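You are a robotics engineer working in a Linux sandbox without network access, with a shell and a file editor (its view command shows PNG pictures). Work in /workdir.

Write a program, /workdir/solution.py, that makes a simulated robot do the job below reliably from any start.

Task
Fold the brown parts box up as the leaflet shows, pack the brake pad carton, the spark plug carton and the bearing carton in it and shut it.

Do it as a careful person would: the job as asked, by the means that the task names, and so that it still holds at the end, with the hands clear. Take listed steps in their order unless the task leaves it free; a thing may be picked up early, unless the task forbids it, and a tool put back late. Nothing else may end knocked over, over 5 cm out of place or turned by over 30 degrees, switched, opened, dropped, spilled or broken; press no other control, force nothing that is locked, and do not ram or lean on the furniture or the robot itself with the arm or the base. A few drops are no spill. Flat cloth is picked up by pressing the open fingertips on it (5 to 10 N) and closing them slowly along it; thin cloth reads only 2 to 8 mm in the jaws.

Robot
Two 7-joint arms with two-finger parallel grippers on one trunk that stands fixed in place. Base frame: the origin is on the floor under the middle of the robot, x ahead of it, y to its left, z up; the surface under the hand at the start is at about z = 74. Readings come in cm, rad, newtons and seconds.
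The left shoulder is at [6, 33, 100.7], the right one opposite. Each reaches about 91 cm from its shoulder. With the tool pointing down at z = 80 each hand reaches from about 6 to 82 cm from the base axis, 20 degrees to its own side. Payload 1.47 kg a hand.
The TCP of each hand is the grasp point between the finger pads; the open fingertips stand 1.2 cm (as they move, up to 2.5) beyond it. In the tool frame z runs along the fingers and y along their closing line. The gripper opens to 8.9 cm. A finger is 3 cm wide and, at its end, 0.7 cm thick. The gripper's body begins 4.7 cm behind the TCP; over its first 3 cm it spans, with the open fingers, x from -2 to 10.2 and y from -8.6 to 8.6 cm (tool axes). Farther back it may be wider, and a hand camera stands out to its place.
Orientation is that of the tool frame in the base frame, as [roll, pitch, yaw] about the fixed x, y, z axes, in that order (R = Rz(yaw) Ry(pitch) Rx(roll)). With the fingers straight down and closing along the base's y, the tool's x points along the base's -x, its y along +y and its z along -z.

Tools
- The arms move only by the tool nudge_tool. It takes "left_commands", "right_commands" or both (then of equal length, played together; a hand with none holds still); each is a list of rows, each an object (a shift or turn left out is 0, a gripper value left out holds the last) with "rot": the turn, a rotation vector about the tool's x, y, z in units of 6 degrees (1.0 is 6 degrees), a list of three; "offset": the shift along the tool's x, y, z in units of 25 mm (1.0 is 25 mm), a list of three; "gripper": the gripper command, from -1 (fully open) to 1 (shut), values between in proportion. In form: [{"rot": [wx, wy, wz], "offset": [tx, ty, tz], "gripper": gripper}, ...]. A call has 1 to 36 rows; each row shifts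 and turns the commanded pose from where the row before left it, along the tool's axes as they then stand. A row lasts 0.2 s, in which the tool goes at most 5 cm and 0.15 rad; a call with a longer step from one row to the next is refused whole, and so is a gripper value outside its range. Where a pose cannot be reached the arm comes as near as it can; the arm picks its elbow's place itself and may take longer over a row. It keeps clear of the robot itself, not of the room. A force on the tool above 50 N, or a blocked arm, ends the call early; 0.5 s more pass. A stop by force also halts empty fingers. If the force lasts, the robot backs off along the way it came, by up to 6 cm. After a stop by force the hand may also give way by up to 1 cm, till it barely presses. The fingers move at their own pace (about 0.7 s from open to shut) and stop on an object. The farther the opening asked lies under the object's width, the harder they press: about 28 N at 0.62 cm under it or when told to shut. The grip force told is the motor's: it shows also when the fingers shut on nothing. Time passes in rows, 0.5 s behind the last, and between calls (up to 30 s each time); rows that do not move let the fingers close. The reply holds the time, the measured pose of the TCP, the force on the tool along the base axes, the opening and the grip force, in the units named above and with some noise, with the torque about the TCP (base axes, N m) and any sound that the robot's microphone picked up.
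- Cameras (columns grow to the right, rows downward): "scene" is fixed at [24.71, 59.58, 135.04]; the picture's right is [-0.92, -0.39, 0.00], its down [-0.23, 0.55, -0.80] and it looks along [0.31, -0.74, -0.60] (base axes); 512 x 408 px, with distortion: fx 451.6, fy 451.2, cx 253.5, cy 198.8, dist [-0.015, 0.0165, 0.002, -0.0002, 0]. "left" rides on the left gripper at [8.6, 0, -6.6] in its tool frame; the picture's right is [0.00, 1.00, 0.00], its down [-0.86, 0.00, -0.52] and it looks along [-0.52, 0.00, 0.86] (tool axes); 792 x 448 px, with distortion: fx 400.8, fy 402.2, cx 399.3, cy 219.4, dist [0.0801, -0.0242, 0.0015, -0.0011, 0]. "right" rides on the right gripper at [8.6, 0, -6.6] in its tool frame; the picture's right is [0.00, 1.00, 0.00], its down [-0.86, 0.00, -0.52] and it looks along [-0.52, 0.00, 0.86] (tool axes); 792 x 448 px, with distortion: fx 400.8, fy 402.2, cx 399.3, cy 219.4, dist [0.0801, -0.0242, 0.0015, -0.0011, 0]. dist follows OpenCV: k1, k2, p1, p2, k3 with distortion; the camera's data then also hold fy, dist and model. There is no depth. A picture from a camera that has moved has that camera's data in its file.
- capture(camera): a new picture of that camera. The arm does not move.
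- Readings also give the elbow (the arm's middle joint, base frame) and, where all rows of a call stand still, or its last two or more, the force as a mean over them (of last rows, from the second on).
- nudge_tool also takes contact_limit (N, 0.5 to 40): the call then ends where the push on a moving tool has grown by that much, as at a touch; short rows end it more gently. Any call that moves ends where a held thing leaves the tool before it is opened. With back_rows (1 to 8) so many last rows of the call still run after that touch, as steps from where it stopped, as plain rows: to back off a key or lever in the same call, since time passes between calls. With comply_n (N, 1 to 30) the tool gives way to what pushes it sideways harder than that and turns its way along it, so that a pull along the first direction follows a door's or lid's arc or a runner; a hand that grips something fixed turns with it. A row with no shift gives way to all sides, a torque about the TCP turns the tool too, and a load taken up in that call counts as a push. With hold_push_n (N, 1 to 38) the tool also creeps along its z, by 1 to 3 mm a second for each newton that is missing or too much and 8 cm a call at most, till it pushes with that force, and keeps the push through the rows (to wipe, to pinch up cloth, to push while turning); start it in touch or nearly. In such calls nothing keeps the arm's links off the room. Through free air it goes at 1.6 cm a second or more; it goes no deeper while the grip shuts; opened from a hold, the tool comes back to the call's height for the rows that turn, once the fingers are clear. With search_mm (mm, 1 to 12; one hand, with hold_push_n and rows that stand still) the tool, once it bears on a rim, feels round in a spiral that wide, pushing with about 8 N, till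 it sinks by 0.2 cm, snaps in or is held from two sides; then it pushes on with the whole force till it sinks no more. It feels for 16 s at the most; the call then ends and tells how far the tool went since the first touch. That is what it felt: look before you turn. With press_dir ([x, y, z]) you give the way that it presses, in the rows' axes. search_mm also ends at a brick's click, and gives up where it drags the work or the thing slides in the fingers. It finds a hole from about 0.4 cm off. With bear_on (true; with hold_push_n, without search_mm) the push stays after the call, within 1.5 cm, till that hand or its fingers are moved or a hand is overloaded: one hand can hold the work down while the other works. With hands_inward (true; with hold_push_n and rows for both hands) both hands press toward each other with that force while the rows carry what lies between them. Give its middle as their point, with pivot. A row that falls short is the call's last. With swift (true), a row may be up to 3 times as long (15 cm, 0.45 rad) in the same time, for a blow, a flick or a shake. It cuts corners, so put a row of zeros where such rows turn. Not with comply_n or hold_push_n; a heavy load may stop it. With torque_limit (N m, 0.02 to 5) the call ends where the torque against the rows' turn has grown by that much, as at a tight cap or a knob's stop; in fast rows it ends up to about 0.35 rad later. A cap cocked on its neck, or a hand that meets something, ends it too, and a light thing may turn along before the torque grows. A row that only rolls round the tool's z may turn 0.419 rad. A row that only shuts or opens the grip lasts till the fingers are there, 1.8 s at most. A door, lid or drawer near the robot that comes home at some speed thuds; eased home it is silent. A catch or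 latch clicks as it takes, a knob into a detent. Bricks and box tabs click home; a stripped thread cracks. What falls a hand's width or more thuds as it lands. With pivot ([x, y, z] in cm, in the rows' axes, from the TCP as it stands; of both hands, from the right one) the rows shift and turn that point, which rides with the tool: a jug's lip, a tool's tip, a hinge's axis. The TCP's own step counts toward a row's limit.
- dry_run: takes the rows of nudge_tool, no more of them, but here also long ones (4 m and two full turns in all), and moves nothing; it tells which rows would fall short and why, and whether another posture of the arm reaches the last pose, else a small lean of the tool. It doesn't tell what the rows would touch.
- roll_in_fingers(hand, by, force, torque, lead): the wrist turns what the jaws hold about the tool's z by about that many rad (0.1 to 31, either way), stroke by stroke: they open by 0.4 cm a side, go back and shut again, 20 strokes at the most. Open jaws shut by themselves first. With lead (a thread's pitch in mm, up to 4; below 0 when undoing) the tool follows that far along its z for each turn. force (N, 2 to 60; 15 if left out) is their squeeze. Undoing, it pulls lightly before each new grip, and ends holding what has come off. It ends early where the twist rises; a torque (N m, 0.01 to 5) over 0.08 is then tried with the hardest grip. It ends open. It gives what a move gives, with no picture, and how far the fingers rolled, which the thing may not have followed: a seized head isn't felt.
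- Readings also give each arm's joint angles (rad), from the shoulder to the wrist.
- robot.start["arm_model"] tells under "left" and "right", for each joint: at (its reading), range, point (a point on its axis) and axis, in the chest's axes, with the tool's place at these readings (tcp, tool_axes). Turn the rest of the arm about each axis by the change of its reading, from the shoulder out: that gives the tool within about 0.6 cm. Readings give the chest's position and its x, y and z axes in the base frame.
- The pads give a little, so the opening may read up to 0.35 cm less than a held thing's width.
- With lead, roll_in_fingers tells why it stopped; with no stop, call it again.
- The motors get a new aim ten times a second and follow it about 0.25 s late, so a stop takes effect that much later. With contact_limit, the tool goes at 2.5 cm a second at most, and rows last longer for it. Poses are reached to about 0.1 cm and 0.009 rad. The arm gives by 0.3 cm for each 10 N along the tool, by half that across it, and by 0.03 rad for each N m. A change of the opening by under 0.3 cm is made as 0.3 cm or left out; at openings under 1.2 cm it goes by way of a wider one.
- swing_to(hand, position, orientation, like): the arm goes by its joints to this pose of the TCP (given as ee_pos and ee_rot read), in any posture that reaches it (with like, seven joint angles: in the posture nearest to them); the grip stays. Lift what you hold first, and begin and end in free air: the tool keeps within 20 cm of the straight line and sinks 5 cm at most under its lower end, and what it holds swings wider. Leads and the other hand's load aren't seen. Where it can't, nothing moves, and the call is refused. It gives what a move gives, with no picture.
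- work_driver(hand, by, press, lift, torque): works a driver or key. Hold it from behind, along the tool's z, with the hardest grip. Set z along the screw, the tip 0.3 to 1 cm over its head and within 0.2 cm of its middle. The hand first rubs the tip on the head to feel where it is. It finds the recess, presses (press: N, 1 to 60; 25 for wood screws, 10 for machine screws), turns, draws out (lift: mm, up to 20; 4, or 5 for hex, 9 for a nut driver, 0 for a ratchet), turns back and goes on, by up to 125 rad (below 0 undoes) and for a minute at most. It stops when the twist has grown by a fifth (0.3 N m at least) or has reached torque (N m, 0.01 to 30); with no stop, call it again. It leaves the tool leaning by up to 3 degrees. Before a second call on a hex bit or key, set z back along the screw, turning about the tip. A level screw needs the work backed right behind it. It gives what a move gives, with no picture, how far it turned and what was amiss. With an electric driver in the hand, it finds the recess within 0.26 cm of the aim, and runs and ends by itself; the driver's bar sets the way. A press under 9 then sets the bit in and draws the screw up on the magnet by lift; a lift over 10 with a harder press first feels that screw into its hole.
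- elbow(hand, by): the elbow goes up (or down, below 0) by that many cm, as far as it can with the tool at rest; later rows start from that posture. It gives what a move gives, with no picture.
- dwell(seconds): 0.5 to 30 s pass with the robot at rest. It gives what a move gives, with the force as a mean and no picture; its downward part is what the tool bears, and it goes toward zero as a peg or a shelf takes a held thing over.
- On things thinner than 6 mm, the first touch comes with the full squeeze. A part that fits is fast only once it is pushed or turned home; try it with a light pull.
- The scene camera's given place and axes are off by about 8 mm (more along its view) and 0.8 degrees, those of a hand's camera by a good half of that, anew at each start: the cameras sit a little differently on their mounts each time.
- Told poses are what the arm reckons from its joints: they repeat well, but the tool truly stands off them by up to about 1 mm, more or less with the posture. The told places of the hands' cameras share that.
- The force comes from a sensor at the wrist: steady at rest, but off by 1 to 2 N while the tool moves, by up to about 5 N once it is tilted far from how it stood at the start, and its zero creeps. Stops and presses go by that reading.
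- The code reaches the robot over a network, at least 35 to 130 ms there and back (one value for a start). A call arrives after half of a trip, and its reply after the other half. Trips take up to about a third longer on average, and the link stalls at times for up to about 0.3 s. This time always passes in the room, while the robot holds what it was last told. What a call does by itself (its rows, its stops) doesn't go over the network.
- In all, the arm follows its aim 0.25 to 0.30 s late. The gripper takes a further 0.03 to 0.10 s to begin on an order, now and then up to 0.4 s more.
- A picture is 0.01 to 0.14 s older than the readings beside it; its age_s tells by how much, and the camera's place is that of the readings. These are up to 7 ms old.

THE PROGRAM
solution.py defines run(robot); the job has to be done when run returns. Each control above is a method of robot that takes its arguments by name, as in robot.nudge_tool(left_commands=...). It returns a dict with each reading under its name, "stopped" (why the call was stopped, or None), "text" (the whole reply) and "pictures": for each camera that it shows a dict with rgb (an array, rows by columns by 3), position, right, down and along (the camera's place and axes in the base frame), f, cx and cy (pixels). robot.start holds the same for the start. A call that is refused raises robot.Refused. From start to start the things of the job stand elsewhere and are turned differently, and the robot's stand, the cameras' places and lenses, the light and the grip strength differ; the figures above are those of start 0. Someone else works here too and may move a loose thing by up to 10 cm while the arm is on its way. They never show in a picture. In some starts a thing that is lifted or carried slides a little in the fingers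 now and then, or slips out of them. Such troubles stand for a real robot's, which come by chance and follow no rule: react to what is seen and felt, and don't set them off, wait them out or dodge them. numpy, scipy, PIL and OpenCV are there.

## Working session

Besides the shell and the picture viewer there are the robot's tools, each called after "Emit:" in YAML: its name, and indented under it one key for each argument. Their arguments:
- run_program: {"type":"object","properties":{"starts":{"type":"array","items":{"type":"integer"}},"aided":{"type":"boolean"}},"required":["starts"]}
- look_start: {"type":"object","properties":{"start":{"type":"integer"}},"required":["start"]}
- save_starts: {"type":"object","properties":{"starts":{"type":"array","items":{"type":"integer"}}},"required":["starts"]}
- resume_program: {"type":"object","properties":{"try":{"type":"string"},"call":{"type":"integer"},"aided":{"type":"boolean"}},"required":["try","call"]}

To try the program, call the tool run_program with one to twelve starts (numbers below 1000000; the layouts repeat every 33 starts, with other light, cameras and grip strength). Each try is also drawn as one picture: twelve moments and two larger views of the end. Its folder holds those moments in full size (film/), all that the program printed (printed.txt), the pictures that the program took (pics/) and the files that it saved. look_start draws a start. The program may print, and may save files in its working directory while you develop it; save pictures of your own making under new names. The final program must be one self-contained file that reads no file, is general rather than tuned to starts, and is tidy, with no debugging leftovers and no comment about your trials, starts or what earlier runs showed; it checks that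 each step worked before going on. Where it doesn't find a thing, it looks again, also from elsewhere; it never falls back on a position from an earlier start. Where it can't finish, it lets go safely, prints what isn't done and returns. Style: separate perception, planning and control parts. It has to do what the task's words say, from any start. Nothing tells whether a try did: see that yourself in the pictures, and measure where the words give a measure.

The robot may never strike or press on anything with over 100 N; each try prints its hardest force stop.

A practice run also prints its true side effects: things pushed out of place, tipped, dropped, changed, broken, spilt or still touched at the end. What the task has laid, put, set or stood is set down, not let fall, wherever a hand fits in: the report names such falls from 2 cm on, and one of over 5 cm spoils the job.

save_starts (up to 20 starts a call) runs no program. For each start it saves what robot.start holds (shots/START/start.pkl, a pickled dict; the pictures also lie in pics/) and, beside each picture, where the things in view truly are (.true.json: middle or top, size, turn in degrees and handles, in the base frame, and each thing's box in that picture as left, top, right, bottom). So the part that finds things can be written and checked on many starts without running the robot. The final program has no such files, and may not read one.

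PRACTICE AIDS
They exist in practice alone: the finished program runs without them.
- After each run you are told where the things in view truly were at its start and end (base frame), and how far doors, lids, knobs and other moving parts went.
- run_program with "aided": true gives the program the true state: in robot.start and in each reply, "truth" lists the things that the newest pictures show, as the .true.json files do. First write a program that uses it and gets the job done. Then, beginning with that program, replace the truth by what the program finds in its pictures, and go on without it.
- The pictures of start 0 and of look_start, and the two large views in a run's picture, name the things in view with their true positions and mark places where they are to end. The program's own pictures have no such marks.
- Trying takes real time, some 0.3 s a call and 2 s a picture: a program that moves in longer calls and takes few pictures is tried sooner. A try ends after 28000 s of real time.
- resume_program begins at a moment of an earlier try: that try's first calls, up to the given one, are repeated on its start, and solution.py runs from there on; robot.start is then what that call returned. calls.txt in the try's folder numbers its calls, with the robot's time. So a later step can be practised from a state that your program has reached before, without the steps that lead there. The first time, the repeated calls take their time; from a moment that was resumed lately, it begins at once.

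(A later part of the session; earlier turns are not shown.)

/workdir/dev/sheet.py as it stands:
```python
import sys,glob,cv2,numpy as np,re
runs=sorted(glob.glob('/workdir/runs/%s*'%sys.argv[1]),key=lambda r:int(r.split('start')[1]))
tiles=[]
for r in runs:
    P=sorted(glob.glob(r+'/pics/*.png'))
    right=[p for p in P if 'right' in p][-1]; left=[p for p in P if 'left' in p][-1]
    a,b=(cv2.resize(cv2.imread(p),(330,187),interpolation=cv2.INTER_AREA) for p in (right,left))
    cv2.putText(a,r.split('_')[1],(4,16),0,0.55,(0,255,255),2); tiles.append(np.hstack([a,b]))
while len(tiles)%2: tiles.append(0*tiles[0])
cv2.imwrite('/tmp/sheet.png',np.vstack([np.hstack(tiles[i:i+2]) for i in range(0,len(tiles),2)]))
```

View /tmp/sheet.png

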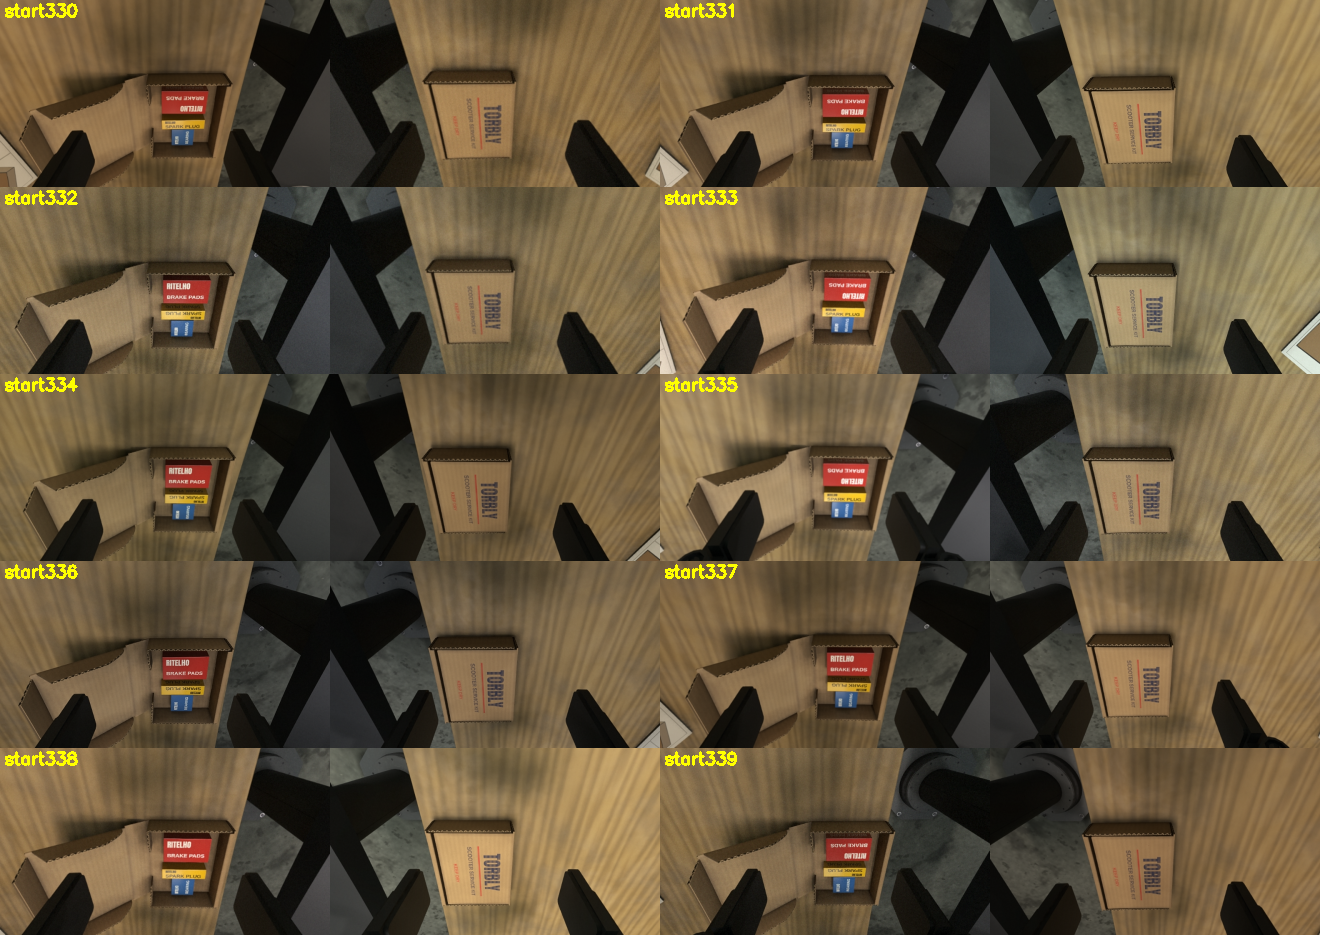

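Emit:
run_program:
  starts: [340,341,342,343,344,345,346,347,348,349]
  aided: false

```text
start 340: the program ran to its end; ended at 720 s after 294 calls; force stops 0; side effects: none; picture: runs/059_start340/film.png
truly, at the start (base frame, cm): brown parts box middle [55.4, -9.1, 74.1], turned -97.0 degrees; brake pad carton middle [57.2, -33.4, 75.3], turned -47.0 degrees; brown parts box inside top [55.5, -9.1, 74.3], turned -97.0 degrees; spark plug carton middle [54.4, 12.8, 75.2], turned 114.0 degrees; bearing carton middle [61.8, 19.2, 75.0], turned -80.0 degrees; brown parts box right front ear middle [44.6, -19.3, 74.1], turned to -0.0 degrees (shut 90.0, open 0.0); brown parts box right side middle [54.1, -20.4, 74.1], turned to 0.0 degrees (shut 90.0, open 0.0); brown parts box left front ear middle [47.2, 3.2, 74.1], turned to -0.0 degrees (shut 90.0, open 0.0); brown parts box front wall middle [46.1, -8.1, 74.1], turned to -0.0 degrees (shut 90.0, open 0.0); brown parts box wall top middle [43.6, -7.8, 74.1], turned to -0.0 degrees (shut 90.0, open 0.0); brown parts box inner wall middle [41.2, -7.5, 74.1], turned to -0.0 degrees (shut 90.0, open 0.0); brown parts box left side middle [56.6, 2.1, 74.1], turned to 0.0 degrees (shut 90.0, open 0.0); brown parts box right back ear middle [63.3, -21.4, 74.1], turned to 0.0 degrees (shut 90.0, open 0.0); brown parts box back wall middle [64.6, -10.2, 74.1], turned to -0.0 degrees (shut 90.0, open 0.0); brown parts box left back ear middle [65.8, 1.0, 74.1], turned to 0.0 degrees (shut 90.0, open 0.0); brown parts box right lid wing middle [72.5, -21.5, 74.1], turned to 0.0 degrees (shut 90.0, open 0.0)
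truly, at the end (base frame, cm): brown parts box middle [47.2, 0.1, 74.1], turned -89.0 degrees; brown parts box right lid wing middle [47.8, -8.7, 76.8], turned to 87.5 degrees (shut 90.0, open 0.0); brown parts box left lid wing middle [47.5, 8.9, 76.8], turned to 87.5 degrees (shut 90.0, open 0.0); brown parts box right side middle [47.4, -9.1, 76.3], turned to 89.7 degrees (shut 90.0, open 0.0); brown parts box left side middle [47.1, 9.2, 76.3], turned to 89.8 degrees (shut 90.0, open 0.0); brown parts box lid middle [48.0, 0.1, 78.4], turned to 93.5 degrees (shut 90.0, open 0.0); brown parts box back wall middle [54.5, 0.2, 76.3], turned to 87.1 degrees (shut 90.0, open 0.0); brown parts box wall top middle [40.4, 0.0, 78.5], turned to 82.5 degrees (shut 90.0, open 0.0); brown parts box lid flap middle [41.2, 0.0, 76.6], turned to 86.0 degrees (shut 90.0, open 0.0); brown parts box inner wall middle [40.8, 0.0, 76.4], turned to 96.5 degrees (shut 90.0, open 0.0); brown parts box front wall middle [40.1, 0.0, 76.3], turned to 89.4 degrees (shut 90.0, open 0.0)
truly, parts that move: brown parts box right front ear turns from 90 (shut) to 0 (open) degrees: -0 at the start, -47.4 to 149.8 on the way, 89.5 at the end; brown parts box right side turns from 90 (shut) to 0 (open) degrees: 0 at the start, 0 to 152.4 on the way, 89.7 at the end; brown parts box left front ear turns from 90 (shut) to 0 (open) degrees: -0 at the start, -55.8 to 148.2 on the way, 89.5 at the end; brown parts box front wall turns from 90 (shut) to 0 (open) degrees: -0 at the start, -0 to 90.7 on the way, 89.4 at the end; brown parts box wall top turns from 90 (shut) to 0 (open) degrees: -0 at the start, -0 to 98.5 on the way, 82.5 at the end; brown parts box inner wall turns from 90 (shut)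 to 0 (open) degrees: -0 at the start, -0 to 109.2 on the way, 96.5 at the end; brown parts box left side turns from 90 (shut) to 0 (open) degrees: 0 at the start, 0 to 154.8 on the way, 89.8 at the end; brown parts box right back ear turns from 90 (shut) to 0 (open) degrees: 0 at the start, -47.4 to 172.1 on the way, 89.3 at the end
The box is folded, packed and shut.

start 341: the program ran to its end; ended at 675 s after 273 calls; force stops 0; side effects: none; picture: runs/059_start341/film.png
truly, at the start (base frame, cm): brown parts box middle [59.6, -5.7, 74.1], turned -116.0 degrees; brake pad carton middle [55.1, -28.3, 75.3], turned 24.0 degrees; brown parts box inside top [59.7, -5.8, 74.3], turned -116.0 degrees; spark plug carton middle [51.5, 17.4, 75.2], turned 35.0 degrees; bearing carton middle [63.7, 23.3, 75.0], turned -104.0 degrees; brown parts box right front ear middle [46.0, -11.6, 74.1], turned to -0.0 degrees (shut 90.0, open 0.0); brown parts box right side middle [54.6, -15.9, 74.1], turned to 0.0 degrees (shut 90.0, open 0.0); brown parts box front wall middle [51.2, -1.6, 74.1], turned to -0.0 degrees (shut 90.0, open 0.0); brown parts box wall top middle [49.0, -0.5, 74.1], turned to -0.0 degrees (shut 90.0, open 0.0); brown parts box inner wall middle [46.8, 0.6, 74.1], turned to 0.0 degrees (shut 90.0, open 0.0); brown parts box right back ear middle [62.9, -19.9, 74.1], turned to 0.0 degrees (shut 90.0, open 0.0); brown parts box left front ear middle [56.0, 8.6, 74.1], turned to -0.0 degrees (shut 90.0, open 0.0); brown parts box back wall middle [67.9, -9.8, 74.1], turned to -0.0 degrees (shut 90.0, open 0.0); brown parts box right lid wing middle [71.5, -23.1, 74.1], turned to 0.0 degrees (shut 90.0, open 0.0); brown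 parts box left side middle [64.6, 4.4, 74.1], turned to 0.0 degrees (shut 90.0, open 0.0); brown parts box lid middle [75.8, -13.7, 74.1], turned to 0.0 degrees (shut 90.0, open 0.0)
truly, at the end (base frame, cm): brown parts box middle [48.2, -0.2, 74.1], turned -89.0 degrees; brown parts box right lid wing middle [48.8, -8.9, 76.9], turned to 88.9 degrees (shut 90.0, open 0.0); brown parts box left lid wing middle [48.5, 8.6, 76.9], turned to 89.1 degrees (shut 90.0, open 0.0); brown parts box right side middle [48.4, -9.3, 76.3], turned to 89.6 degrees (shut 90.0, open 0.0); brown parts box left side middle [48.1, 9.0, 76.3], turned to 89.8 degrees (shut 90.0, open 0.0); brown parts box lid middle [48.9, -0.2, 78.5], turned to 92.6 degrees (shut 90.0, open 0.0); brown parts box back wall middle [55.5, 0.0, 76.3], turned to 87.1 degrees (shut 90.0, open 0.0); brown parts box wall top middle [41.4, -0.3, 78.5], turned to 81.8 degrees (shut 90.0, open 0.0); brown parts box lid flap middle [42.2, -0.3, 76.8], turned to 86.8 degrees (shut 90.0, open 0.0); brown parts box inner wall middle [41.8, -0.3, 76.4], turned to 97.1 degrees (shut 90.0, open 0.0); brown parts box front wall middle [41.0, -0.3, 76.3], turned to 89.4 degrees (shut 90.0, open 0.0)
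truly, parts that move: brown parts box right front ear turns from 90 (shut) to 0 (open) degrees: -0 at the start, -36.9 to 149.2 on the way, 89.5 at the end; brown parts box right side turns from 90 (shut) to 0 (open) degrees: 0 at the start, 0 to 149.4 on the way, 89.6 at the end; brown parts box front wall turns from 90 (shut) to 0 (open) degrees: -0 at the start, -0 to 90.7 on the way, 89.4 at the end; brown parts box wall top turns from 90 (shut) to 0 (open) degrees: -0 at the start, -0 to 98.4 on the way, 81.8 at the end; brown parts box inner wall turns from 90 (shut) to 0 (open) degrees: 0 at the start, 0 to 109.3 on the way, 97.1 at the end; brown parts box right back ear turns from 90 (shut) to 0 (open) degrees: 0 at the start, -36.8 to 172.1 on the way, 89.9 at the end; brown parts box left front ear turns from 90 (shut) to 0 (open) degrees: -0 at the start, -48.5 to 148.6 on the way, 89.5 at the end; brown parts box back wall turns from 90 (shut) to 0 (open) degrees: -0 at the start, -0.6 to 90.7 on the way, 87.1 at the end
The box is folded, packed and shut.

start 342: the program ran to its end; ended at 650 s after 255 calls; force stops 0; side effects: none; picture: runs/059_start342/film.png
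truly, at the start (base frame, cm): brown parts box middle [48.0, -3.3, 74.1], turned -92.0 degrees; brake pad carton middle [39.2, -27.3, 75.3], turned -164.0 degrees; brown parts box inside top [48.2, -3.3, 74.3], turned -92.0 degrees; spark plug carton middle [40.3, 28.3, 75.2], turned -103.0 degrees; bearing carton middle [48.7, 30.6, 75.0], turned -104.0 degrees; brown parts box right side middle [47.5, -14.6, 74.1], turned to 0.0 degrees (shut 90.0, open 0.0); brown parts box left front ear middle [39.0, 8.4, 74.1], turned to -0.0 degrees (shut 90.0, open 0.0); brown parts box right front ear middle [38.0, -14.2, 74.1], turned to -0.0 degrees (shut 90.0, open 0.0); brown parts box left side middle [48.5, 8.0, 74.1], turned to 0.0 degrees (shut 90.0, open 0.0); brown parts box front wall middle [38.7, -2.9, 74.1], turned to -0.0 degrees (shut 90.0, open 0.0); brown parts box right back ear middle [56.8, -15.0, 74.1], turned to 0.0 degrees (shut 90.0, open 0.0); brown parts box wall top middle [36.2, -2.8, 74.1], turned to -0.0 degrees (shut 90.0, open 0.0); brown parts box inner wall middle [33.8, -2.7, 74.1], turned to 0.0 degrees (shut 90.0, open 0.0); brown parts box back wall middle [57.3, -3.7, 74.1], turned to -0.0 degrees (shut 90.0, open 0.0); brown parts box left back ear middle [57.8, 7.6, 74.1], turned to 0.0 degrees (shut 90.0, open 0.0); brown parts box right lid wing middle [66.0, -14.4, 74.1], turned to 0.0 degrees (shut 90.0, open 0.0)
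truly, at the end (base frame, cm): brown parts box middle [38.9, -0.1, 74.1], turned -88.0 degrees; brown parts box right lid wing middle [39.7, -8.7, 76.8], turned to 90.4 degrees (shut 90.0, open 0.0); brown parts box left lid wing middle [39.0, 8.7, 76.8], turned to 88.9 degrees (shut 90.0, open 0.0); brown parts box right side middle [39.3, -9.2, 76.3], turned to 89.7 degrees (shut 90.0, open 0.0); brown parts box left side middle [38.6, 9.1, 76.3], turned to 89.8 degrees (shut 90.0, open 0.0); brown parts box lid middle [39.6, 0.0, 78.4], turned to 93.1 degrees (shut 90.0, open 0.0); brown parts box back wall middle [46.2, 0.2, 76.3], turned to 87.1 degrees (shut 90.0, open 0.0); brown parts box wall top middle [32.1, -0.3, 78.5], turned to 81.6 degrees (shut 90.0, open 0.0); brown parts box lid flap middle [32.9, -0.3, 76.7], turned to 86.4 degrees (shut 90.0, open 0.0); brown parts box inner wall middle [32.5, -0.3, 76.4], turned to 97.3 degrees (shut 90.0, open 0.0); brown parts box front wall middle [31.7, -0.3, 76.3], turned to 89.4 degrees (shut 90.0, open 0.0)
truly, parts that move: brown parts box right side turns from 90 (shut) to 0 (open) degrees: 0 at the start, 0 to 152.4 on the way, 89.7 at the end; brown parts box left front ear turns from 90 (shut) to 0 (open) degrees: -0 at the start, -69.4 to 148.1 on the way, 89.5 at the end; brown parts box right front ear turns from 90 (shut) to 0 (open) degrees: -0 at the start, -47.8 to 150.2 on the way, 89.5 at the end; brown parts box left side turns from 90 (shut) to 0 (open) degrees: 0 at the start, 0 to 158.6 on the way, 89.8 at the end; brown parts box front wall turns from 90 (shut) to 0 (open) degrees: -0 at the start, -0 to 90.7 on the way, 89.4 at the end; brown parts box right back ear turns from 90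 (shut) to 0 (open) degrees: 0 at the start, -47.7 to 172.1 on the way, 90 at the end; brown parts box wall top turns from 90 (shut) to 0 (open) degrees: -0 at the start, -0 to 98.5 on the way, 81.6 at the end; brown parts box inner wall turns from 90 (shut) to 0 (open) degrees: 0 at the start, 0 to 108.9 on the way, 97.3 at the end
Setback: the bearing carton is not between the fingers.
The box is folded, packed and shut.

start 343: the program ran to its end; ended at 701 s after 275 calls; force stops 0; side effects: none; picture: runs/059_start343/film.png
truly, at the start (base frame, cm): brown parts box middle [51.0, -12.4, 74.1], turned -118.0 degrees; brake pad carton middle [45.5, -38.4, 75.3], turned 22.0 degrees; brown parts box inside top [51.1, -12.4, 74.3], turned -118.0 degrees; spark plug carton middle [43.0, 22.3, 75.2], turned 52.0 degrees; bearing carton middle [53.1, 17.4, 75.0], turned -90.0 degrees; brown parts box left front ear middle [47.9, 2.1, 74.1], turned to -0.0 degrees (shut 90.0, open 0.0); brown parts box left side middle [56.3, -2.4, 74.1], turned to 0.0 degrees (shut 90.0, open 0.0); brown parts box right side middle [45.6, -22.4, 74.1], turned to 0.0 degrees (shut 90.0, open 0.0); brown parts box right front ear middle [37.2, -17.9, 74.1], turned to -0.0 degrees (shut 90.0, open 0.0); brown parts box inner wall middle [38.4, -5.7, 74.1], turned to 0.0 degrees (shut 90.0, open 0.0); brown parts box wall top middle [40.5, -6.8, 74.1], turned to -0.0 degrees (shut 90.0, open 0.0); brown parts box front wall middle [42.7, -8.0, 74.1], turned to -0.0 degrees (shut 90.0, open 0.0); brown parts box right back ear middle [53.8, -26.7, 74.1], turned to 0.0 degrees (shut 90.0, open 0.0); brown parts box left back ear middle [64.4, -6.8, 74.1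], turned to 0.0 degrees (shut 90.0, open 0.0); brown parts box back wall middle [59.2, -16.7, 74.1], turned to -0.0 degrees (shut 90.0, open 0.0); brown parts box right lid wing middle [62.4, -30.1, 74.1], turned to 0.0 degrees (shut 90.0, open 0.0)
truly, at the end (base frame, cm): brown parts box middle [40.6, -0.1, 74.1], turned -89.0 degrees; brown parts box right lid wing middle [41.2, -8.7, 76.8], turned to 90.7 degrees (shut 90.0, open 0.0); brown parts box left lid wing middle [40.8, 8.7, 76.8], turned to 89.0 degrees (shut 90.0, open 0.0); brown parts box right side middle [40.8, -9.2, 76.3], turned to 90.0 degrees (shut 90.0, open 0.0); brown parts box left side middle [40.3, 9.1, 76.3], turned to 89.8 degrees (shut 90.0, open 0.0); brown parts box lid middle [41.3, -0.1, 78.4], turned to 93.0 degrees (shut 90.0, open 0.0); brown parts box back wall middle [47.8, 0.1, 76.3], turned to 87.1 degrees (shut 90.0, open 0.0); brown parts box wall top middle [33.7, -0.2, 78.5], turned to 81.9 degrees (shut 90.0, open 0.0); brown parts box lid flap middle [34.5, -0.2, 76.7], turned to 86.4 degrees (shut 90.0, open 0.0); brown parts box inner wall middle [34.1, -0.2, 76.4], turned to 97.0 degrees (shut 90.0, open 0.0); brown parts box front wall middle [33.4, -0.3, 76.3], turned to 89.4 degrees (shut 90.0, open 0.0)
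truly, parts that move: brown parts box left front ear turns from 90 (shut) to 0 (open) degrees: -0 at the start, -59.3 to 150.9 on the way, 89.5 at the end; brown parts box left side turns from 90 (shut) to 0 (open) degrees: 0 at the start, 0 to 155.9 on the way, 89.8 at the end; brown parts box right side turns from 90 (shut) to 0 (open) degrees: 0 at the start, 0 to 158.7 on the way, 90 at the end; brown parts box right front ear turns from 90 (shut) to 0 (open) degrees: -0 at the start, -68.6 to 150.8 on the way, 89.5 at the end; brown parts box inner wall turns from 90 (shut) to 0 (open) degrees: 0 at the start, 0 to 108.7 on the way, 97 at the end; brown parts box wall top turns from 90 (shut) to 0 (open) degrees: -0 at the start, -0 to 98.5 on the way, 81.9 at the end; brown parts box front wall turns from 90 (shut) to 0 (open) degrees: -0 at the start, -0 to 90.8 on the way, 89.4 at the end; brown parts box right back ear turns from 90 (shut) to 0 (open) degrees: 0 at the start, -68.5 to 172.1 on the way, 90.1 at the end
The box is folded, packed and shut.

start 344: the program ran to its end; ended at 627 s after 246 calls; force stops 0; side effects: none; picture: runs/059_start344/film.png
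truly, at the start (base frame, cm): brown parts box middle [45.5, -0.9, 74.1], turned -57.0 degrees; brake pad carton middle [50.2, -27.5, 75.3], turned 15.0 degrees; brown parts box inside top [45.6, -0.8, 74.3], turned -57.0 degrees; spark plug carton middle [44.9, 27.4, 75.2], turned 168.0 degrees; bearing carton middle [54.8, 25.2, 75.0], turned -93.0 degrees; brown parts box right front ear middle [43.5, -15.5, 74.1], turned to -0.0 degrees (shut 90.0, open 0.0); brown parts box right side middle [51.6, -10.4, 74.1], turned to 0.0 degrees (shut 90.0, open 0.0); brown parts box front wall middle [37.6, -5.9, 74.1], turned to -0.0 degrees (shut 90.0, open 0.0); brown parts box wall top middle [35.5, -7.2, 74.1], turned to -0.0 degrees (shut 90.0, open 0.0); brown parts box inner wall middle [33.5, -8.5, 74.1], turned to 0.0 degrees (shut 90.0, open 0.0); brown parts box right back ear middle [59.4, -5.4, 74.1], turned to 0.0 degrees (shut 90.0, open 0.0); brown parts box left back ear middle [47.2, 13.6, 74.1], turned to 0.0 degrees (shut 90.0, open 0.0); brown parts box back wall middle [53.3, 4.1, 74.1], turned to -0.0 degrees (shut 90.0, open 0.0); brown parts box left side middle [39.4, 8.7, 74.1], turned to 0.0 degrees (shut 90.0, open 0.0); brown parts box left lid wing middle [55.4, 17.7, 74.1], turned to 0.0 degrees (shut 90.0, open 0.0); brown parts box left front ear middle [31.4, 3.5, 74.1], turned to -0.0 degrees (shut 90.0, open 0.0)
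truly, at the end (base frame, cm): brown parts box middle [40.3, 0.2, 74.1], turned -91.0 degrees; brown parts box right lid wing middle [40.5, -8.6, 76.8], turned to 89.2 degrees (shut 90.0, open 0.0); brown parts box left lid wing middle [41.0, 8.9, 76.8], turned to 89.8 degrees (shut 90.0, open 0.0); brown parts box right side middle [40.1, -9.0, 76.3], turned to 89.8 degrees (shut 90.0, open 0.0); brown parts box left side middle [40.6, 9.3, 76.3], turned to 89.7 degrees (shut 90.0, open 0.0); brown parts box lid middle [41.0, 0.1, 78.4], turned to 93.1 degrees (shut 90.0, open 0.0); brown parts box back wall middle [47.6, 0.0, 76.3], turned to 87.1 degrees (shut 90.0, open 0.0); brown parts box wall top middle [33.5, 0.3, 78.5], turned to 84.1 degrees (shut 90.0, open 0.0); brown parts box lid flap middle [34.3, 0.3, 76.7], turned to 86.4 degrees (shut 90.0, open 0.0); brown parts box inner wall middle [33.9, 0.3, 76.4], turned to 94.9 degrees (shut 90.0, open 0.0); brown parts box front wall middle [33.1, 0.3, 76.3], turned to 89.3 degrees (shut 90.0, open 0.0)
truly, parts that move: brown parts box right front ear turns from 90 (shut) to 0 (open) degrees: -0 at the start, -53.7 to 148.7 on the way, 89.5 at the end; brown parts box right side turns from 90 (shut) to 0 (open) degrees: 0 at the start, 0 to 154.2 on the way, 89.8 at the end; brown parts box front wall turns from 90 (shut) to 0 (open) degrees: -0 at the start, -0 to 90.7 on the way, 89.3 at the end; brown parts box wall top turns from 90 (shut) to 0 (open) degrees: -0 at the start, -0 to 98.3 on the way, 84.1 at the end; brown parts box inner wall turns from 90 (shut) to 0 (open) degrees: 0 at the start, 0 to 108.9 on the way, 94.9 at the end; brown parts box right back ear turns from 90 (shut) to 0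 (open) degrees: 0 at the start, -53.7 to 172.1 on the way, 89.8 at the end; brown parts box left back ear turns from 90 (shut) to 0 (open) degrees: 0 at the start, -64.9 to 172.1 on the way, 89.8 at the end; brown parts box back wall turns from 90 (shut) to 0 (open) degrees: -0 at the start, -0.2 to 90.7 on the way, 87.1 at the end
The box is folded, packed and shut.

start 345: the program ran to its end; ended at 642 s after 248 calls; force stops 0; side effects: none; picture: runs/059_start345/film.png
truly, at the start (base frame, cm): brown parts box middle [49.9, 2.0, 74.1], turned -121.0 degrees; brake pad carton middle [47.4, -33.1, 75.3], turned 147.0 degrees; brown parts box inside top [50.0, 1.9, 74.3], turned -121.0 degrees; spark plug carton middle [43.1, 24.5, 75.2], turned 42.0 degrees; bearing carton middle [52.5, 23.4, 75.0], turned -100.0 degrees; brown parts box left front ear middle [47.5, 16.5, 74.1], turned to -0.0 degrees (shut 90.0, open 0.0); brown parts box left side middle [55.7, 11.7, 74.1], turned to 0.0 degrees (shut 90.0, open 0.0); brown parts box right side middle [44.1, -7.8, 74.1], turned to 0.0 degrees (shut 90.0, open 0.0); brown parts box right back ear middle [52.1, -12.5, 74.1], turned to 0.0 degrees (shut 90.0, open 0.0); brown parts box wall top middle [39.7, 8.0, 74.1], turned to -0.0 degrees (shut 90.0, open 0.0); brown parts box inner wall middle [37.6, 9.3, 74.1], turned to 0.0 degrees (shut 90.0, open 0.0); brown parts box front wall middle [41.9, 6.7, 74.1], turned to -0.0 degrees (shut 90.0, open 0.0); brown parts box right front ear middle [35.9, -2.9, 74.1], turned to -0.0 degrees (shut 90.0, open 0.0); brown parts box left back ear middle [63.6, 6.9, 74.1], turned to 0.0 degrees (shut 90.0, open 0.0); brown parts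 box right lid wing middle [60.4, -16.3, 74.1], turned to 0.0 degrees (shut 90.0, open 0.0); brown parts box back wall middle [57.9, -2.8, 74.1], turned to -0.0 degrees (shut 90.0, open 0.0)
truly, at the end (base frame, cm): brown parts box middle [40.4, 0.2, 74.1], turned -89.0 degrees; brown parts box right lid wing middle [41.0, -8.5, 76.7], turned to 88.5 degrees (shut 90.0, open 0.0); brown parts box left lid wing middle [40.7, 8.9, 76.7], turned to 89.1 degrees (shut 90.0, open 0.0); brown parts box right side middle [40.6, -9.0, 76.3], turned to 89.8 degrees (shut 90.0, open 0.0); brown parts box left side middle [40.3, 9.4, 76.3], turned to 89.7 degrees (shut 90.0, open 0.0); brown parts box lid middle [41.2, 0.2, 78.4], turned to 93.6 degrees (shut 90.0, open 0.0); brown parts box back wall middle [47.7, 0.3, 76.3], turned to 87.1 degrees (shut 90.0, open 0.0); brown parts box wall top middle [33.6, 0.1, 78.5], turned to 81.3 degrees (shut 90.0, open 0.0); brown parts box lid flap middle [34.4, 0.1, 76.6], turned to 85.9 degrees (shut 90.0, open 0.0); brown parts box inner wall middle [34.0, 0.1, 76.4], turned to 97.6 degrees (shut 90.0, open 0.0); brown parts box front wall middle [33.3, 0.1, 76.3], turned to 89.4 degrees (shut 90.0, open 0.0)
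truly, parts that move: brown parts box left front ear turns from 90 (shut) to 0 (open) degrees: -0 at the start, -68.3 to 150.4 on the way, 89.5 at the end; brown parts box left side turns from 90 (shut) to 0 (open) degrees: 0 at the start, 0 to 158.6 on the way, 89.7 at the end; brown parts box right side turns from 90 (shut) to 0 (open) degrees: 0 at the start, 0 to 155.8 on the way, 89.8 at the end; brown parts box right back ear turns from 90 (shut) to 0 (open) degrees: 0 at the start, -59.1 to 172.1 on the way, 89.3 at the end; brown parts box wall top turns from 90 (shut) to 0 (open) degrees: -0 at the start, -0 to 98.5 on the way, 81.3 at the end; brown parts box inner wall turns from 90 (shut) to 0 (open) degrees: 0 at the start, 0 to 109 on the way, 97.6 at the end; brown parts box front wall turns from 90 (shut) to 0 (open) degrees: -0 at the start, -0 to 90.6 on the way, 89.4 at the end; brown parts box right front ear turns from 90 (shut) to 0 (open) degrees: -0 at the start, -59.2 to 148.7 on the way, 89.5 at the end
The box is folded, packed and shut.

start 346: the program ran to its end; ended at 685 s after 264 calls; force stops 0; side effects: none; picture: runs/059_start346/film.png
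truly, at the start (base frame, cm): brown parts box middle [51.1, 2.2, 74.1], turned -116.0 degrees; brake pad carton middle [50.6, -22.8, 75.3], turned -62.0 degrees; brown parts box inside top [51.3, 2.1, 74.3], turned -116.0 degrees; spark plug carton middle [48.7, 27.2, 75.2], turned -34.0 degrees; bearing carton middle [57.8, 28.4, 75.0], turned -89.0 degrees; brown parts box right front ear middle [37.6, -3.7, 74.1], turned to -0.0 degrees (shut 90.0, open 0.0); brown parts box right side middle [46.1, -8.0, 74.1], turned to 0.0 degrees (shut 90.0, open 0.0); brown parts box front wall middle [42.8, 6.3, 74.1], turned to -0.0 degrees (shut 90.0, open 0.0); brown parts box wall top middle [40.5, 7.4, 74.1], turned to -0.0 degrees (shut 90.0, open 0.0); brown parts box right back ear middle [54.4, -12.1, 74.1], turned to 0.0 degrees (shut 90.0, open 0.0); brown parts box inner wall middle [38.3, 8.5, 74.1], turned to 0.0 degrees (shut 90.0, open 0.0); brown parts box back wall middle [59.5, -2.0, 74.1], turned to -0.0 degrees (shut 90.0, open 0.0); brown parts box right lid wing middle [63.0, -15.2, 74.1], turned to 0.0 degrees (shut 90.0, open 0.0); brown parts box left front ear middle [47.6, 16.5, 74.1], turned to -0.0 degrees (shut 90.0, open 0.0); brown parts box left side middle [56.1, 12.3, 74.1], turned to 0.0 degrees (shut 90.0, open 0.0); brown parts box lid middle [67.4, -5.9, 74.1], turned to 0.0 degrees (shut 90.0, open 0.0)
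truly, at the end (base frame, cm): brown parts box middle [43.7, 0.2, 74.1], turned -88.0 degrees; brown parts box right lid wing middle [44.5, -8.5, 76.8], turned to 89.2 degrees (shut 90.0, open 0.0); brown parts box left lid wing middle [43.9, 9.0, 76.8], turned to 87.5 degrees (shut 90.0, open 0.0); brown parts box right side middle [44.0, -9.0, 76.3], turned to 89.8 degrees (shut 90.0, open 0.0); brown parts box left side middle [43.4, 9.3, 76.3], turned to 89.3 degrees (shut 90.0, open 0.0); brown parts box lid middle [44.4, 0.2, 78.4], turned to 93.0 degrees (shut 90.0, open 0.0); brown parts box back wall middle [51.0, 0.4, 76.3], turned to 87.1 degrees (shut 90.0, open 0.0); brown parts box wall top middle [36.9, -0.1, 78.5], turned to 82.1 degrees (shut 90.0, open 0.0); brown parts box lid flap middle [37.7, 0.0, 76.7], turned to 86.5 degrees (shut 90.0, open 0.0); brown parts box inner wall middle [37.3, 0.0, 76.4], turned to 96.9 degrees (shut 90.0, open 0.0); brown parts box front wall middle [36.5, -0.1, 76.3], turned to 89.4 degrees (shut 90.0, open 0.0)
truly, parts that move: brown parts box right front ear turns from 90 (shut) to 0 (open) degrees: -0 at the start, -55.7 to 151 on the way, 89.5 at the end; brown parts box right side turns from 90 (shut) to 0 (open) degrees: 0 at the start, 0 to 154.7 on the way, 89.8 at the end; brown parts box front wall turns from 90 (shut) to 0 (open) degrees: -0 at the start, -0 to 90.7 on the way, 89.4 at the end; brown parts box wall top turns from 90 (shut) to 0 (open) degrees: -0 at the start, -0 to 98.3 on the way, 82.1 at the end; brown parts box right back ear turns from 90 (shut) to 0 (open) degrees: 0 at the start, -55.6 to 172.1 on the way, 90.2 at the end; brown parts box inner wall turns from 90 (shut) to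 0 (open) degrees: 0 at the start, 0 to 109.5 on the way, 96.9 at the end; brown parts box back wall turns from 90 (shut) to 0 (open) degrees: -0 at the start, -0.3 to 90.7 on the way, 87.1 at the end; brown parts box right lid wing turns from 90 (shut) to 0 (open) degrees: 0 at the start, 0 to 165.7 on the way, 89.2 at the end
The box is folded, packed and shut.

start 347: the program ran to its end; ended at 734 s after 301 calls; force stops 0; side effects: none; picture: runs/059_start347/film.png
truly, at the start (base frame, cm): brown parts box middle [47.6, -5.5, 74.1], turned -112.0 degrees; brake pad carton middle [51.0, -31.0, 75.3], turned -62.0 degrees; brown parts box inside top [47.7, -5.6, 74.3], turned -112.0 degrees; spark plug carton middle [49.9, 14.2, 75.2], turned 3.0 degrees; bearing carton middle [59.2, 17.1, 75.0], turned -98.0 degrees; brown parts box left front ear middle [43.1, 8.5, 74.1], turned to -0.0 degrees (shut 90.0, open 0.0); brown parts box right side middle [43.2, -16.0, 74.1], turned to 0.0 degrees (shut 90.0, open 0.0); brown parts box inner wall middle [34.4, -0.1, 74.1], turned to -0.0 degrees (shut 90.0, open 0.0); brown parts box right front ear middle [34.4, -12.3, 74.1], turned to -0.0 degrees (shut 90.0, open 0.0); brown parts box right back ear middle [51.8, -19.5, 74.1], turned to 0.0 degrees (shut 90.0, open 0.0); brown parts box wall top middle [36.6, -1.0, 74.1], turned to -0.0 degrees (shut 90.0, open 0.0); brown parts box front wall middle [38.9, -2.0, 74.1], turned to -0.0 degrees (shut 90.0, open 0.0); brown parts box left side middle [51.9, 4.9, 74.1], turned to 0.0 degrees (shut 90.0, open 0.0); brown parts box right lid wing middle [60.6, -22.1, 74.1], turned to 0.0 degrees (shut 90.0, open 0.0); brown parts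 box back wall middle [56.2, -9.1, 74.1], turned to -0.0 degrees (shut 90.0, open 0.0); brown parts box left back ear middle [60.4, 1.4, 74.1], turned to 0.0 degrees (shut 90.0, open 0.0)
truly, at the end (base frame, cm): brown parts box middle [43.8, 0.4, 74.1], turned -90.0 degrees; brown parts box left lid wing middle [44.3, 9.2, 76.8], turned to 88.4 degrees (shut 90.0, open 0.0); brown parts box right lid wing middle [44.2, -8.3, 76.8], turned to 90.5 degrees (shut 90.0, open 0.0); brown parts box right side middle [43.8, -8.7, 76.3], turned to 89.7 degrees (shut 90.0, open 0.0); brown parts box left side middle [43.8, 9.6, 76.3], turned to 89.7 degrees (shut 90.0, open 0.0); brown parts box lid middle [44.5, 0.4, 78.4], turned to 93.2 degrees (shut 90.0, open 0.0); brown parts box back wall middle [51.1, 0.4, 76.3], turned to 87.1 degrees (shut 90.0, open 0.0); brown parts box wall top middle [36.9, 0.5, 78.5], turned to 82.3 degrees (shut 90.0, open 0.0); brown parts box lid flap middle [37.8, 0.5, 76.7], turned to 86.3 degrees (shut 90.0, open 0.0); brown parts box inner wall middle [37.3, 0.5, 76.4], turned to 96.7 degrees (shut 90.0, open 0.0); brown parts box front wall middle [36.6, 0.5, 76.3], turned to 89.4 degrees (shut 90.0, open 0.0)
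truly, parts that move: brown parts box left front ear turns from 90 (shut) to 0 (open) degrees: -0 at the start, -48.3 to 148.5 on the way, 89.5 at the end; brown parts box right side turns from 90 (shut) to 0 (open) degrees: 0 at the start, 0 to 156.9 on the way, 89.7 at the end; brown parts box inner wall turns from 90 (shut) to 0 (open) degrees: -0 at the start, -0 to 109.6 on the way, 96.7 at the end; brown parts box right front ear turns from 90 (shut) to 0 (open) degrees: -0 at the start, -62.8 to 148.8 on the way, 89.5 at the end; brown parts box right back ear turns from 90 (shut) to 0 (open) degrees: 0 at the start, -62.8 to 172.1 on the way, 90.1 at the end; brown parts box wall top turns from 90 (shut) to 0 (open) degrees: -0 at the start, -0 to 98.4 on the way, 82.3 at the end; brown parts box front wall turns from 90 (shut) to 0 (open) degrees: -0 at the start, -0 to 90.6 on the way, 89.4 at the end; brown parts box left side turns from 90 (shut) to 0 (open) degrees: 0 at the start, 0 to 152.6 on the way, 89.7 at the end
Setback: the spark plug carton is not between the fingers.
The box is folded, packed and shut.

start 348: the program ran to its end; ended at 661 s after 266 calls; force stops 0; side effects: none; picture: runs/059_start348/film.png
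truly, at the start (base frame, cm): brown parts box middle [45.4, -8.1, 74.1], turned -96.0 degrees; brake pad carton middle [49.6, -29.6, 75.3], turned -4.0 degrees; brown parts box inside top [45.5, -8.1, 74.3], turned -96.0 degrees; spark plug carton middle [45.0, 26.0, 75.2], turned 30.0 degrees; bearing carton middle [54.2, 22.3, 75.0], turned -89.0 degrees; brown parts box right side middle [44.1, -19.3, 74.1], turned to 0.0 degrees (shut 90.0, open 0.0); brown parts box right front ear middle [34.7, -18.3, 74.1], turned to -0.0 degrees (shut 90.0, open 0.0); brown parts box right back ear middle [53.3, -20.3, 74.1], turned to 0.0 degrees (shut 90.0, open 0.0); brown parts box front wall middle [36.1, -7.1, 74.1], turned to -0.0 degrees (shut 90.0, open 0.0); brown parts box left front ear middle [37.1, 4.2, 74.1], turned to -0.0 degrees (shut 90.0, open 0.0); brown parts box back wall middle [54.6, -9.1, 74.1], turned to -0.0 degrees (shut 90.0, open 0.0); brown parts box wall top middle [33.6, -6.8, 74.1], turned to -0.0 degrees (shut 90.0, open 0.0); brown parts box left side middle [46.6, 3.2, 74.1], turned to 0.0 degrees (shut 90.0, open 0.0); brown parts box inner wall middle [31.2, -6.5, 74.1], turned to -0.0 degrees (shut 90.0, open 0.0); brown parts box right lid wing middle [62.5, -20.3, 74.1], turned to 0.0 degrees (shut 90.0, open 0.0); brown parts box lid middle [63.4, -10.1, 74.1], turned to 0.0 degrees (shut 90.0, open 0.0)
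truly, at the end (base frame, cm): brown parts box middle [39.8, -0.1, 74.1], turned -87.0 degrees; brown parts box right lid wing middle [40.7, -8.8, 76.8], turned to 90.0 degrees (shut 90.0, open 0.0); brown parts box left lid wing middle [39.8, 8.6, 76.8], turned to 88.4 degrees (shut 90.0, open 0.0); brown parts box right side middle [40.3, -9.3, 76.3], turned to 90.0 degrees (shut 90.0, open 0.0); brown parts box left side middle [39.4, 9.0, 76.3], turned to 89.3 degrees (shut 90.0, open 0.0); brown parts box lid middle [40.5, -0.1, 78.4], turned to 93.4 degrees (shut 90.0, open 0.0); brown parts box back wall middle [47.1, 0.2, 76.3], turned to 87.1 degrees (shut 90.0, open 0.0); brown parts box wall top middle [33.0, -0.5, 78.5], turned to 81.4 degrees (shut 90.0, open 0.0); brown parts box lid flap middle [33.8, -0.4, 76.6], turned to 86.1 degrees (shut 90.0, open 0.0); brown parts box inner wall middle [33.4, -0.5, 76.4], turned to 97.5 degrees (shut 90.0, open 0.0); brown parts box front wall middle [32.6, -0.5, 76.3], turned to 89.4 degrees (shut 90.0, open 0.0)
truly, parts that move: brown parts box right side turns from 90 (shut) to 0 (open) degrees: 0 at the start, 0 to 158 on the way, 90 at the end; brown parts box right front ear turns from 90 (shut) to 0 (open) degrees: -0 at the start, -66.2 to 150.1 on the way, 89.5 at the end; brown parts box right back ear turns from 90 (shut) to 0 (open) degrees: 0 at the start, -66.2 to 172.1 on the way, 90.1 at the end; brown parts box front wall turns from 90 (shut) to 0 (open) degrees: -0 at the start, -0 to 90.7 on the way, 89.4 at the end; brown parts box left front ear turns from 90 (shut) to 0 (open) degrees: -0 at the start, -48.4 to 148.5 on the way, 89.5 at the end; brown parts box back wall turns from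 90 (shut) to 0 (open) degrees: -0 at the start, -0.2 to 90.7 on the way, 87.1 at the end; brown parts box wall top turns from 90 (shut) to 0 (open) degrees: -0 at the start, -0 to 98.4 on the way, 81.4 at the end; brown parts box left side turns from 90 (shut) to 0 (open) degrees: 0 at the start, 0 to 152.7 on the way, 89.3 at the end
Setback: the fingers met something above the spark plug carton.
The box is folded, packed and shut.

start 349: the program ran to its end; ended at 677 s after 276 calls; force stops 0; side effects: none; picture: runs/059_start349/film.png
truly, at the start (base frame, cm): brown parts box middle [57.1, -6.5, 74.1], turned -99.0 degrees; brake pad carton middle [54.7, -40.7, 75.3], turned 69.0 degrees; brown parts box inside top [57.3, -6.6, 74.3], turned -99.0 degrees; spark plug carton middle [46.6, 11.3, 75.2], turned 176.0 degrees; bearing carton middle [57.3, 14.8, 75.0], turned -103.0 degrees; brown parts box right front ear middle [45.9, -16.1, 74.1], turned to -0.0 degrees (shut 90.0, open 0.0); brown parts box left front ear middle [49.5, 6.2, 74.1], turned to -0.0 degrees (shut 90.0, open 0.0); brown parts box inner wall middle [43.1, -4.2, 74.1], turned to 0.0 degrees (shut 90.0, open 0.0); brown parts box wall top middle [45.5, -4.6, 74.1], turned to -0.0 degrees (shut 90.0, open 0.0); brown parts box right side middle [55.3, -17.7, 74.1], turned to 0.0 degrees (shut 90.0, open 0.0); brown parts box front wall middle [47.9, -5.0, 74.1], turned to -0.0 degrees (shut 90.0, open 0.0); brown parts box left side middle [59.0, 4.6, 74.1], turned to 0.0 degrees (shut 90.0, open 0.0); brown parts box right back ear middle [64.5, -19.2, 74.1], turned to 0.0 degrees (shut 90.0, open 0.0)
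truly, at the end (base frame, cm): brown parts box middle [44.0, 0.4, 74.1], turned -88.0 degrees; brown parts box right lid wing middle [44.7, -8.3, 76.7], turned to 89.2 degrees (shut 90.0, open 0.0); brown parts box left lid wing middle [44.2, 9.2, 76.7], turned to 87.8 degrees (shut 90.0, open 0.0); brown parts box right side middle [44.3, -8.8, 76.3], turned to 89.8 degrees (shut 90.0, open 0.0); brown parts box left side middle [43.8, 9.5, 76.3], turned to 90.1 degrees (shut 90.0, open 0.0); brown parts box lid middle [44.7, 0.4, 78.3], turned to 93.7 degrees (shut 90.0, open 0.0); brown parts box back wall middle [51.3, 0.6, 76.3], turned to 87.2 degrees (shut 90.0, open 0.0); brown parts box wall top middle [37.2, 0.2, 78.5], turned to 83.1 degrees (shut 90.0, open 0.0); brown parts box lid flap middle [38.0, 0.2, 76.5], turned to 85.9 degrees (shut 90.0, open 0.0); brown parts box inner wall middle [37.6, 0.2, 76.4], turned to 95.8 degrees (shut 90.0, open 0.0); brown parts box front wall middle [36.8, 0.2, 76.3], turned to 89.3 degrees (shut 90.0, open 0.0)
truly, parts that move: brown parts box right front ear turns from 90 (shut) to 0 (open) degrees: -0 at the start, -40.9 to 149.3 on the way, 89.5 at the end; brown parts box left front ear turns from 90 (shut) to 0 (open) degrees: -0 at the start, -48.7 to 148.1 on the way, 89.5 at the end; brown parts box inner wall turns from 90 (shut) to 0 (open) degrees: 0 at the start, 0 to 109.1 on the way, 95.8 at the end; brown parts box wall top turns from 90 (shut) to 0 (open) degrees: -0 at the start, -0 to 98.5 on the way, 83.1 at the end; brown parts box right side turns from 90 (shut) to 0 (open) degrees: 0 at the start, 0 to 150.5 on the way, 89.8 at the end; brown parts box front wall turns from 90 (shut) to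 0 (open) degrees: -0 at the start, -0 to 90.7 on the way, 89.3 at the end; brown parts box left side turns from 90 (shut) to 0 (open) degrees: 0 at the start, 0 to 152.7 on the way, 90.1 at the end; brown parts box right back ear turns from 90 (shut) to 0 (open) degrees: 0 at the start, -40.9 to 172.1 on the way, 90 at the end
The box is folded, packed and shut.
```

```bash
cd /workdir; python3 dev/sheet.py 059; ls -la /tmp/sheet.png; wc -l solution.py; md5sum solution.py; grep -n -i -E "truth|open\(|imwrite|np\.save|pickle" solution.py | head
```

```text
-rw-r--r-- 1 agent agent 1828547 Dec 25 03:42 /tmp/sheet.png
1745 solution.py
3eb5c1fbbddef200ba9f532cb1a71a16  solution.py
```

View /tmp/sheet.png

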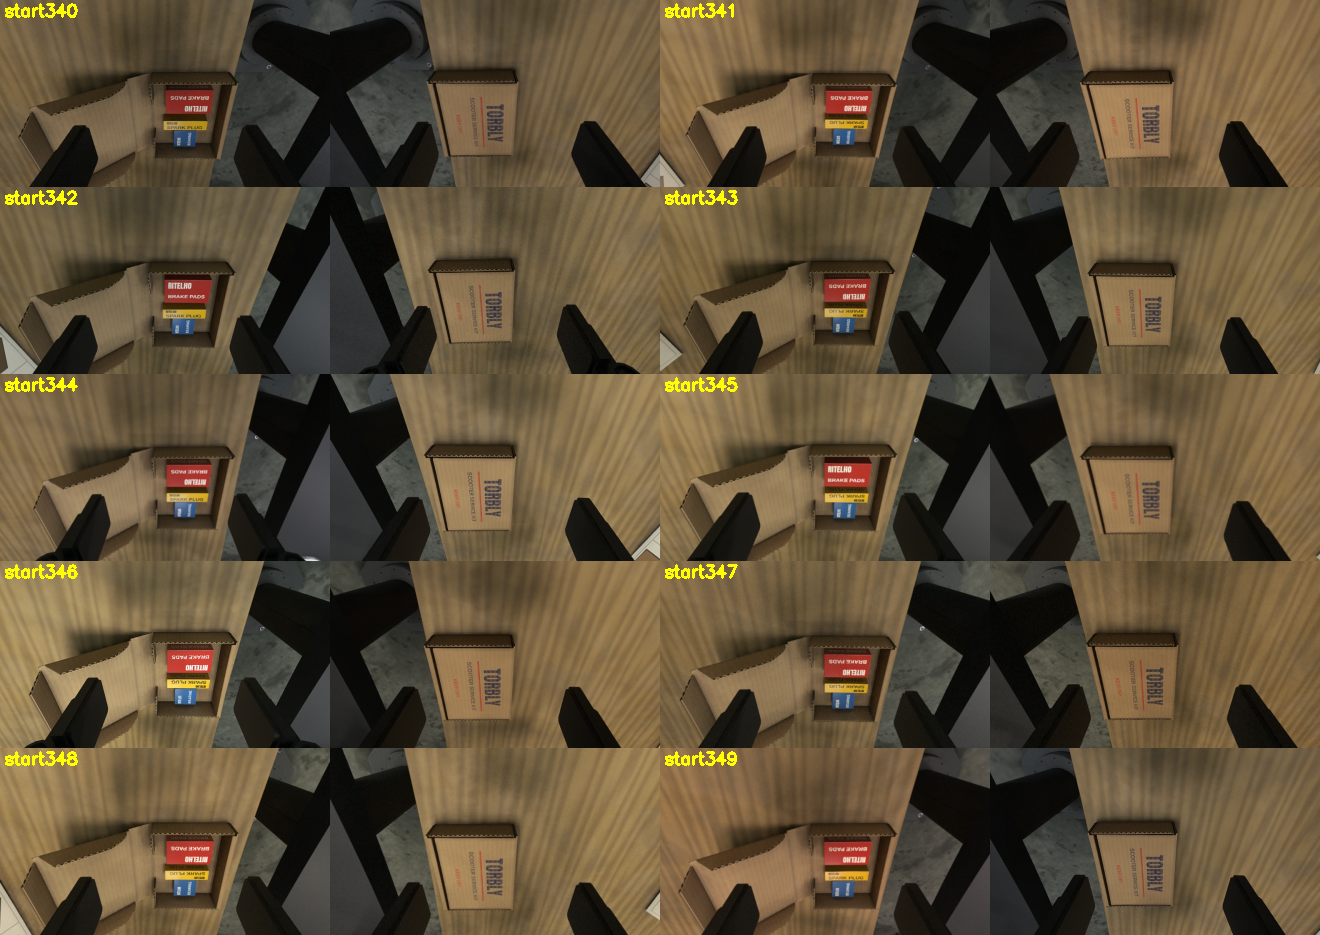

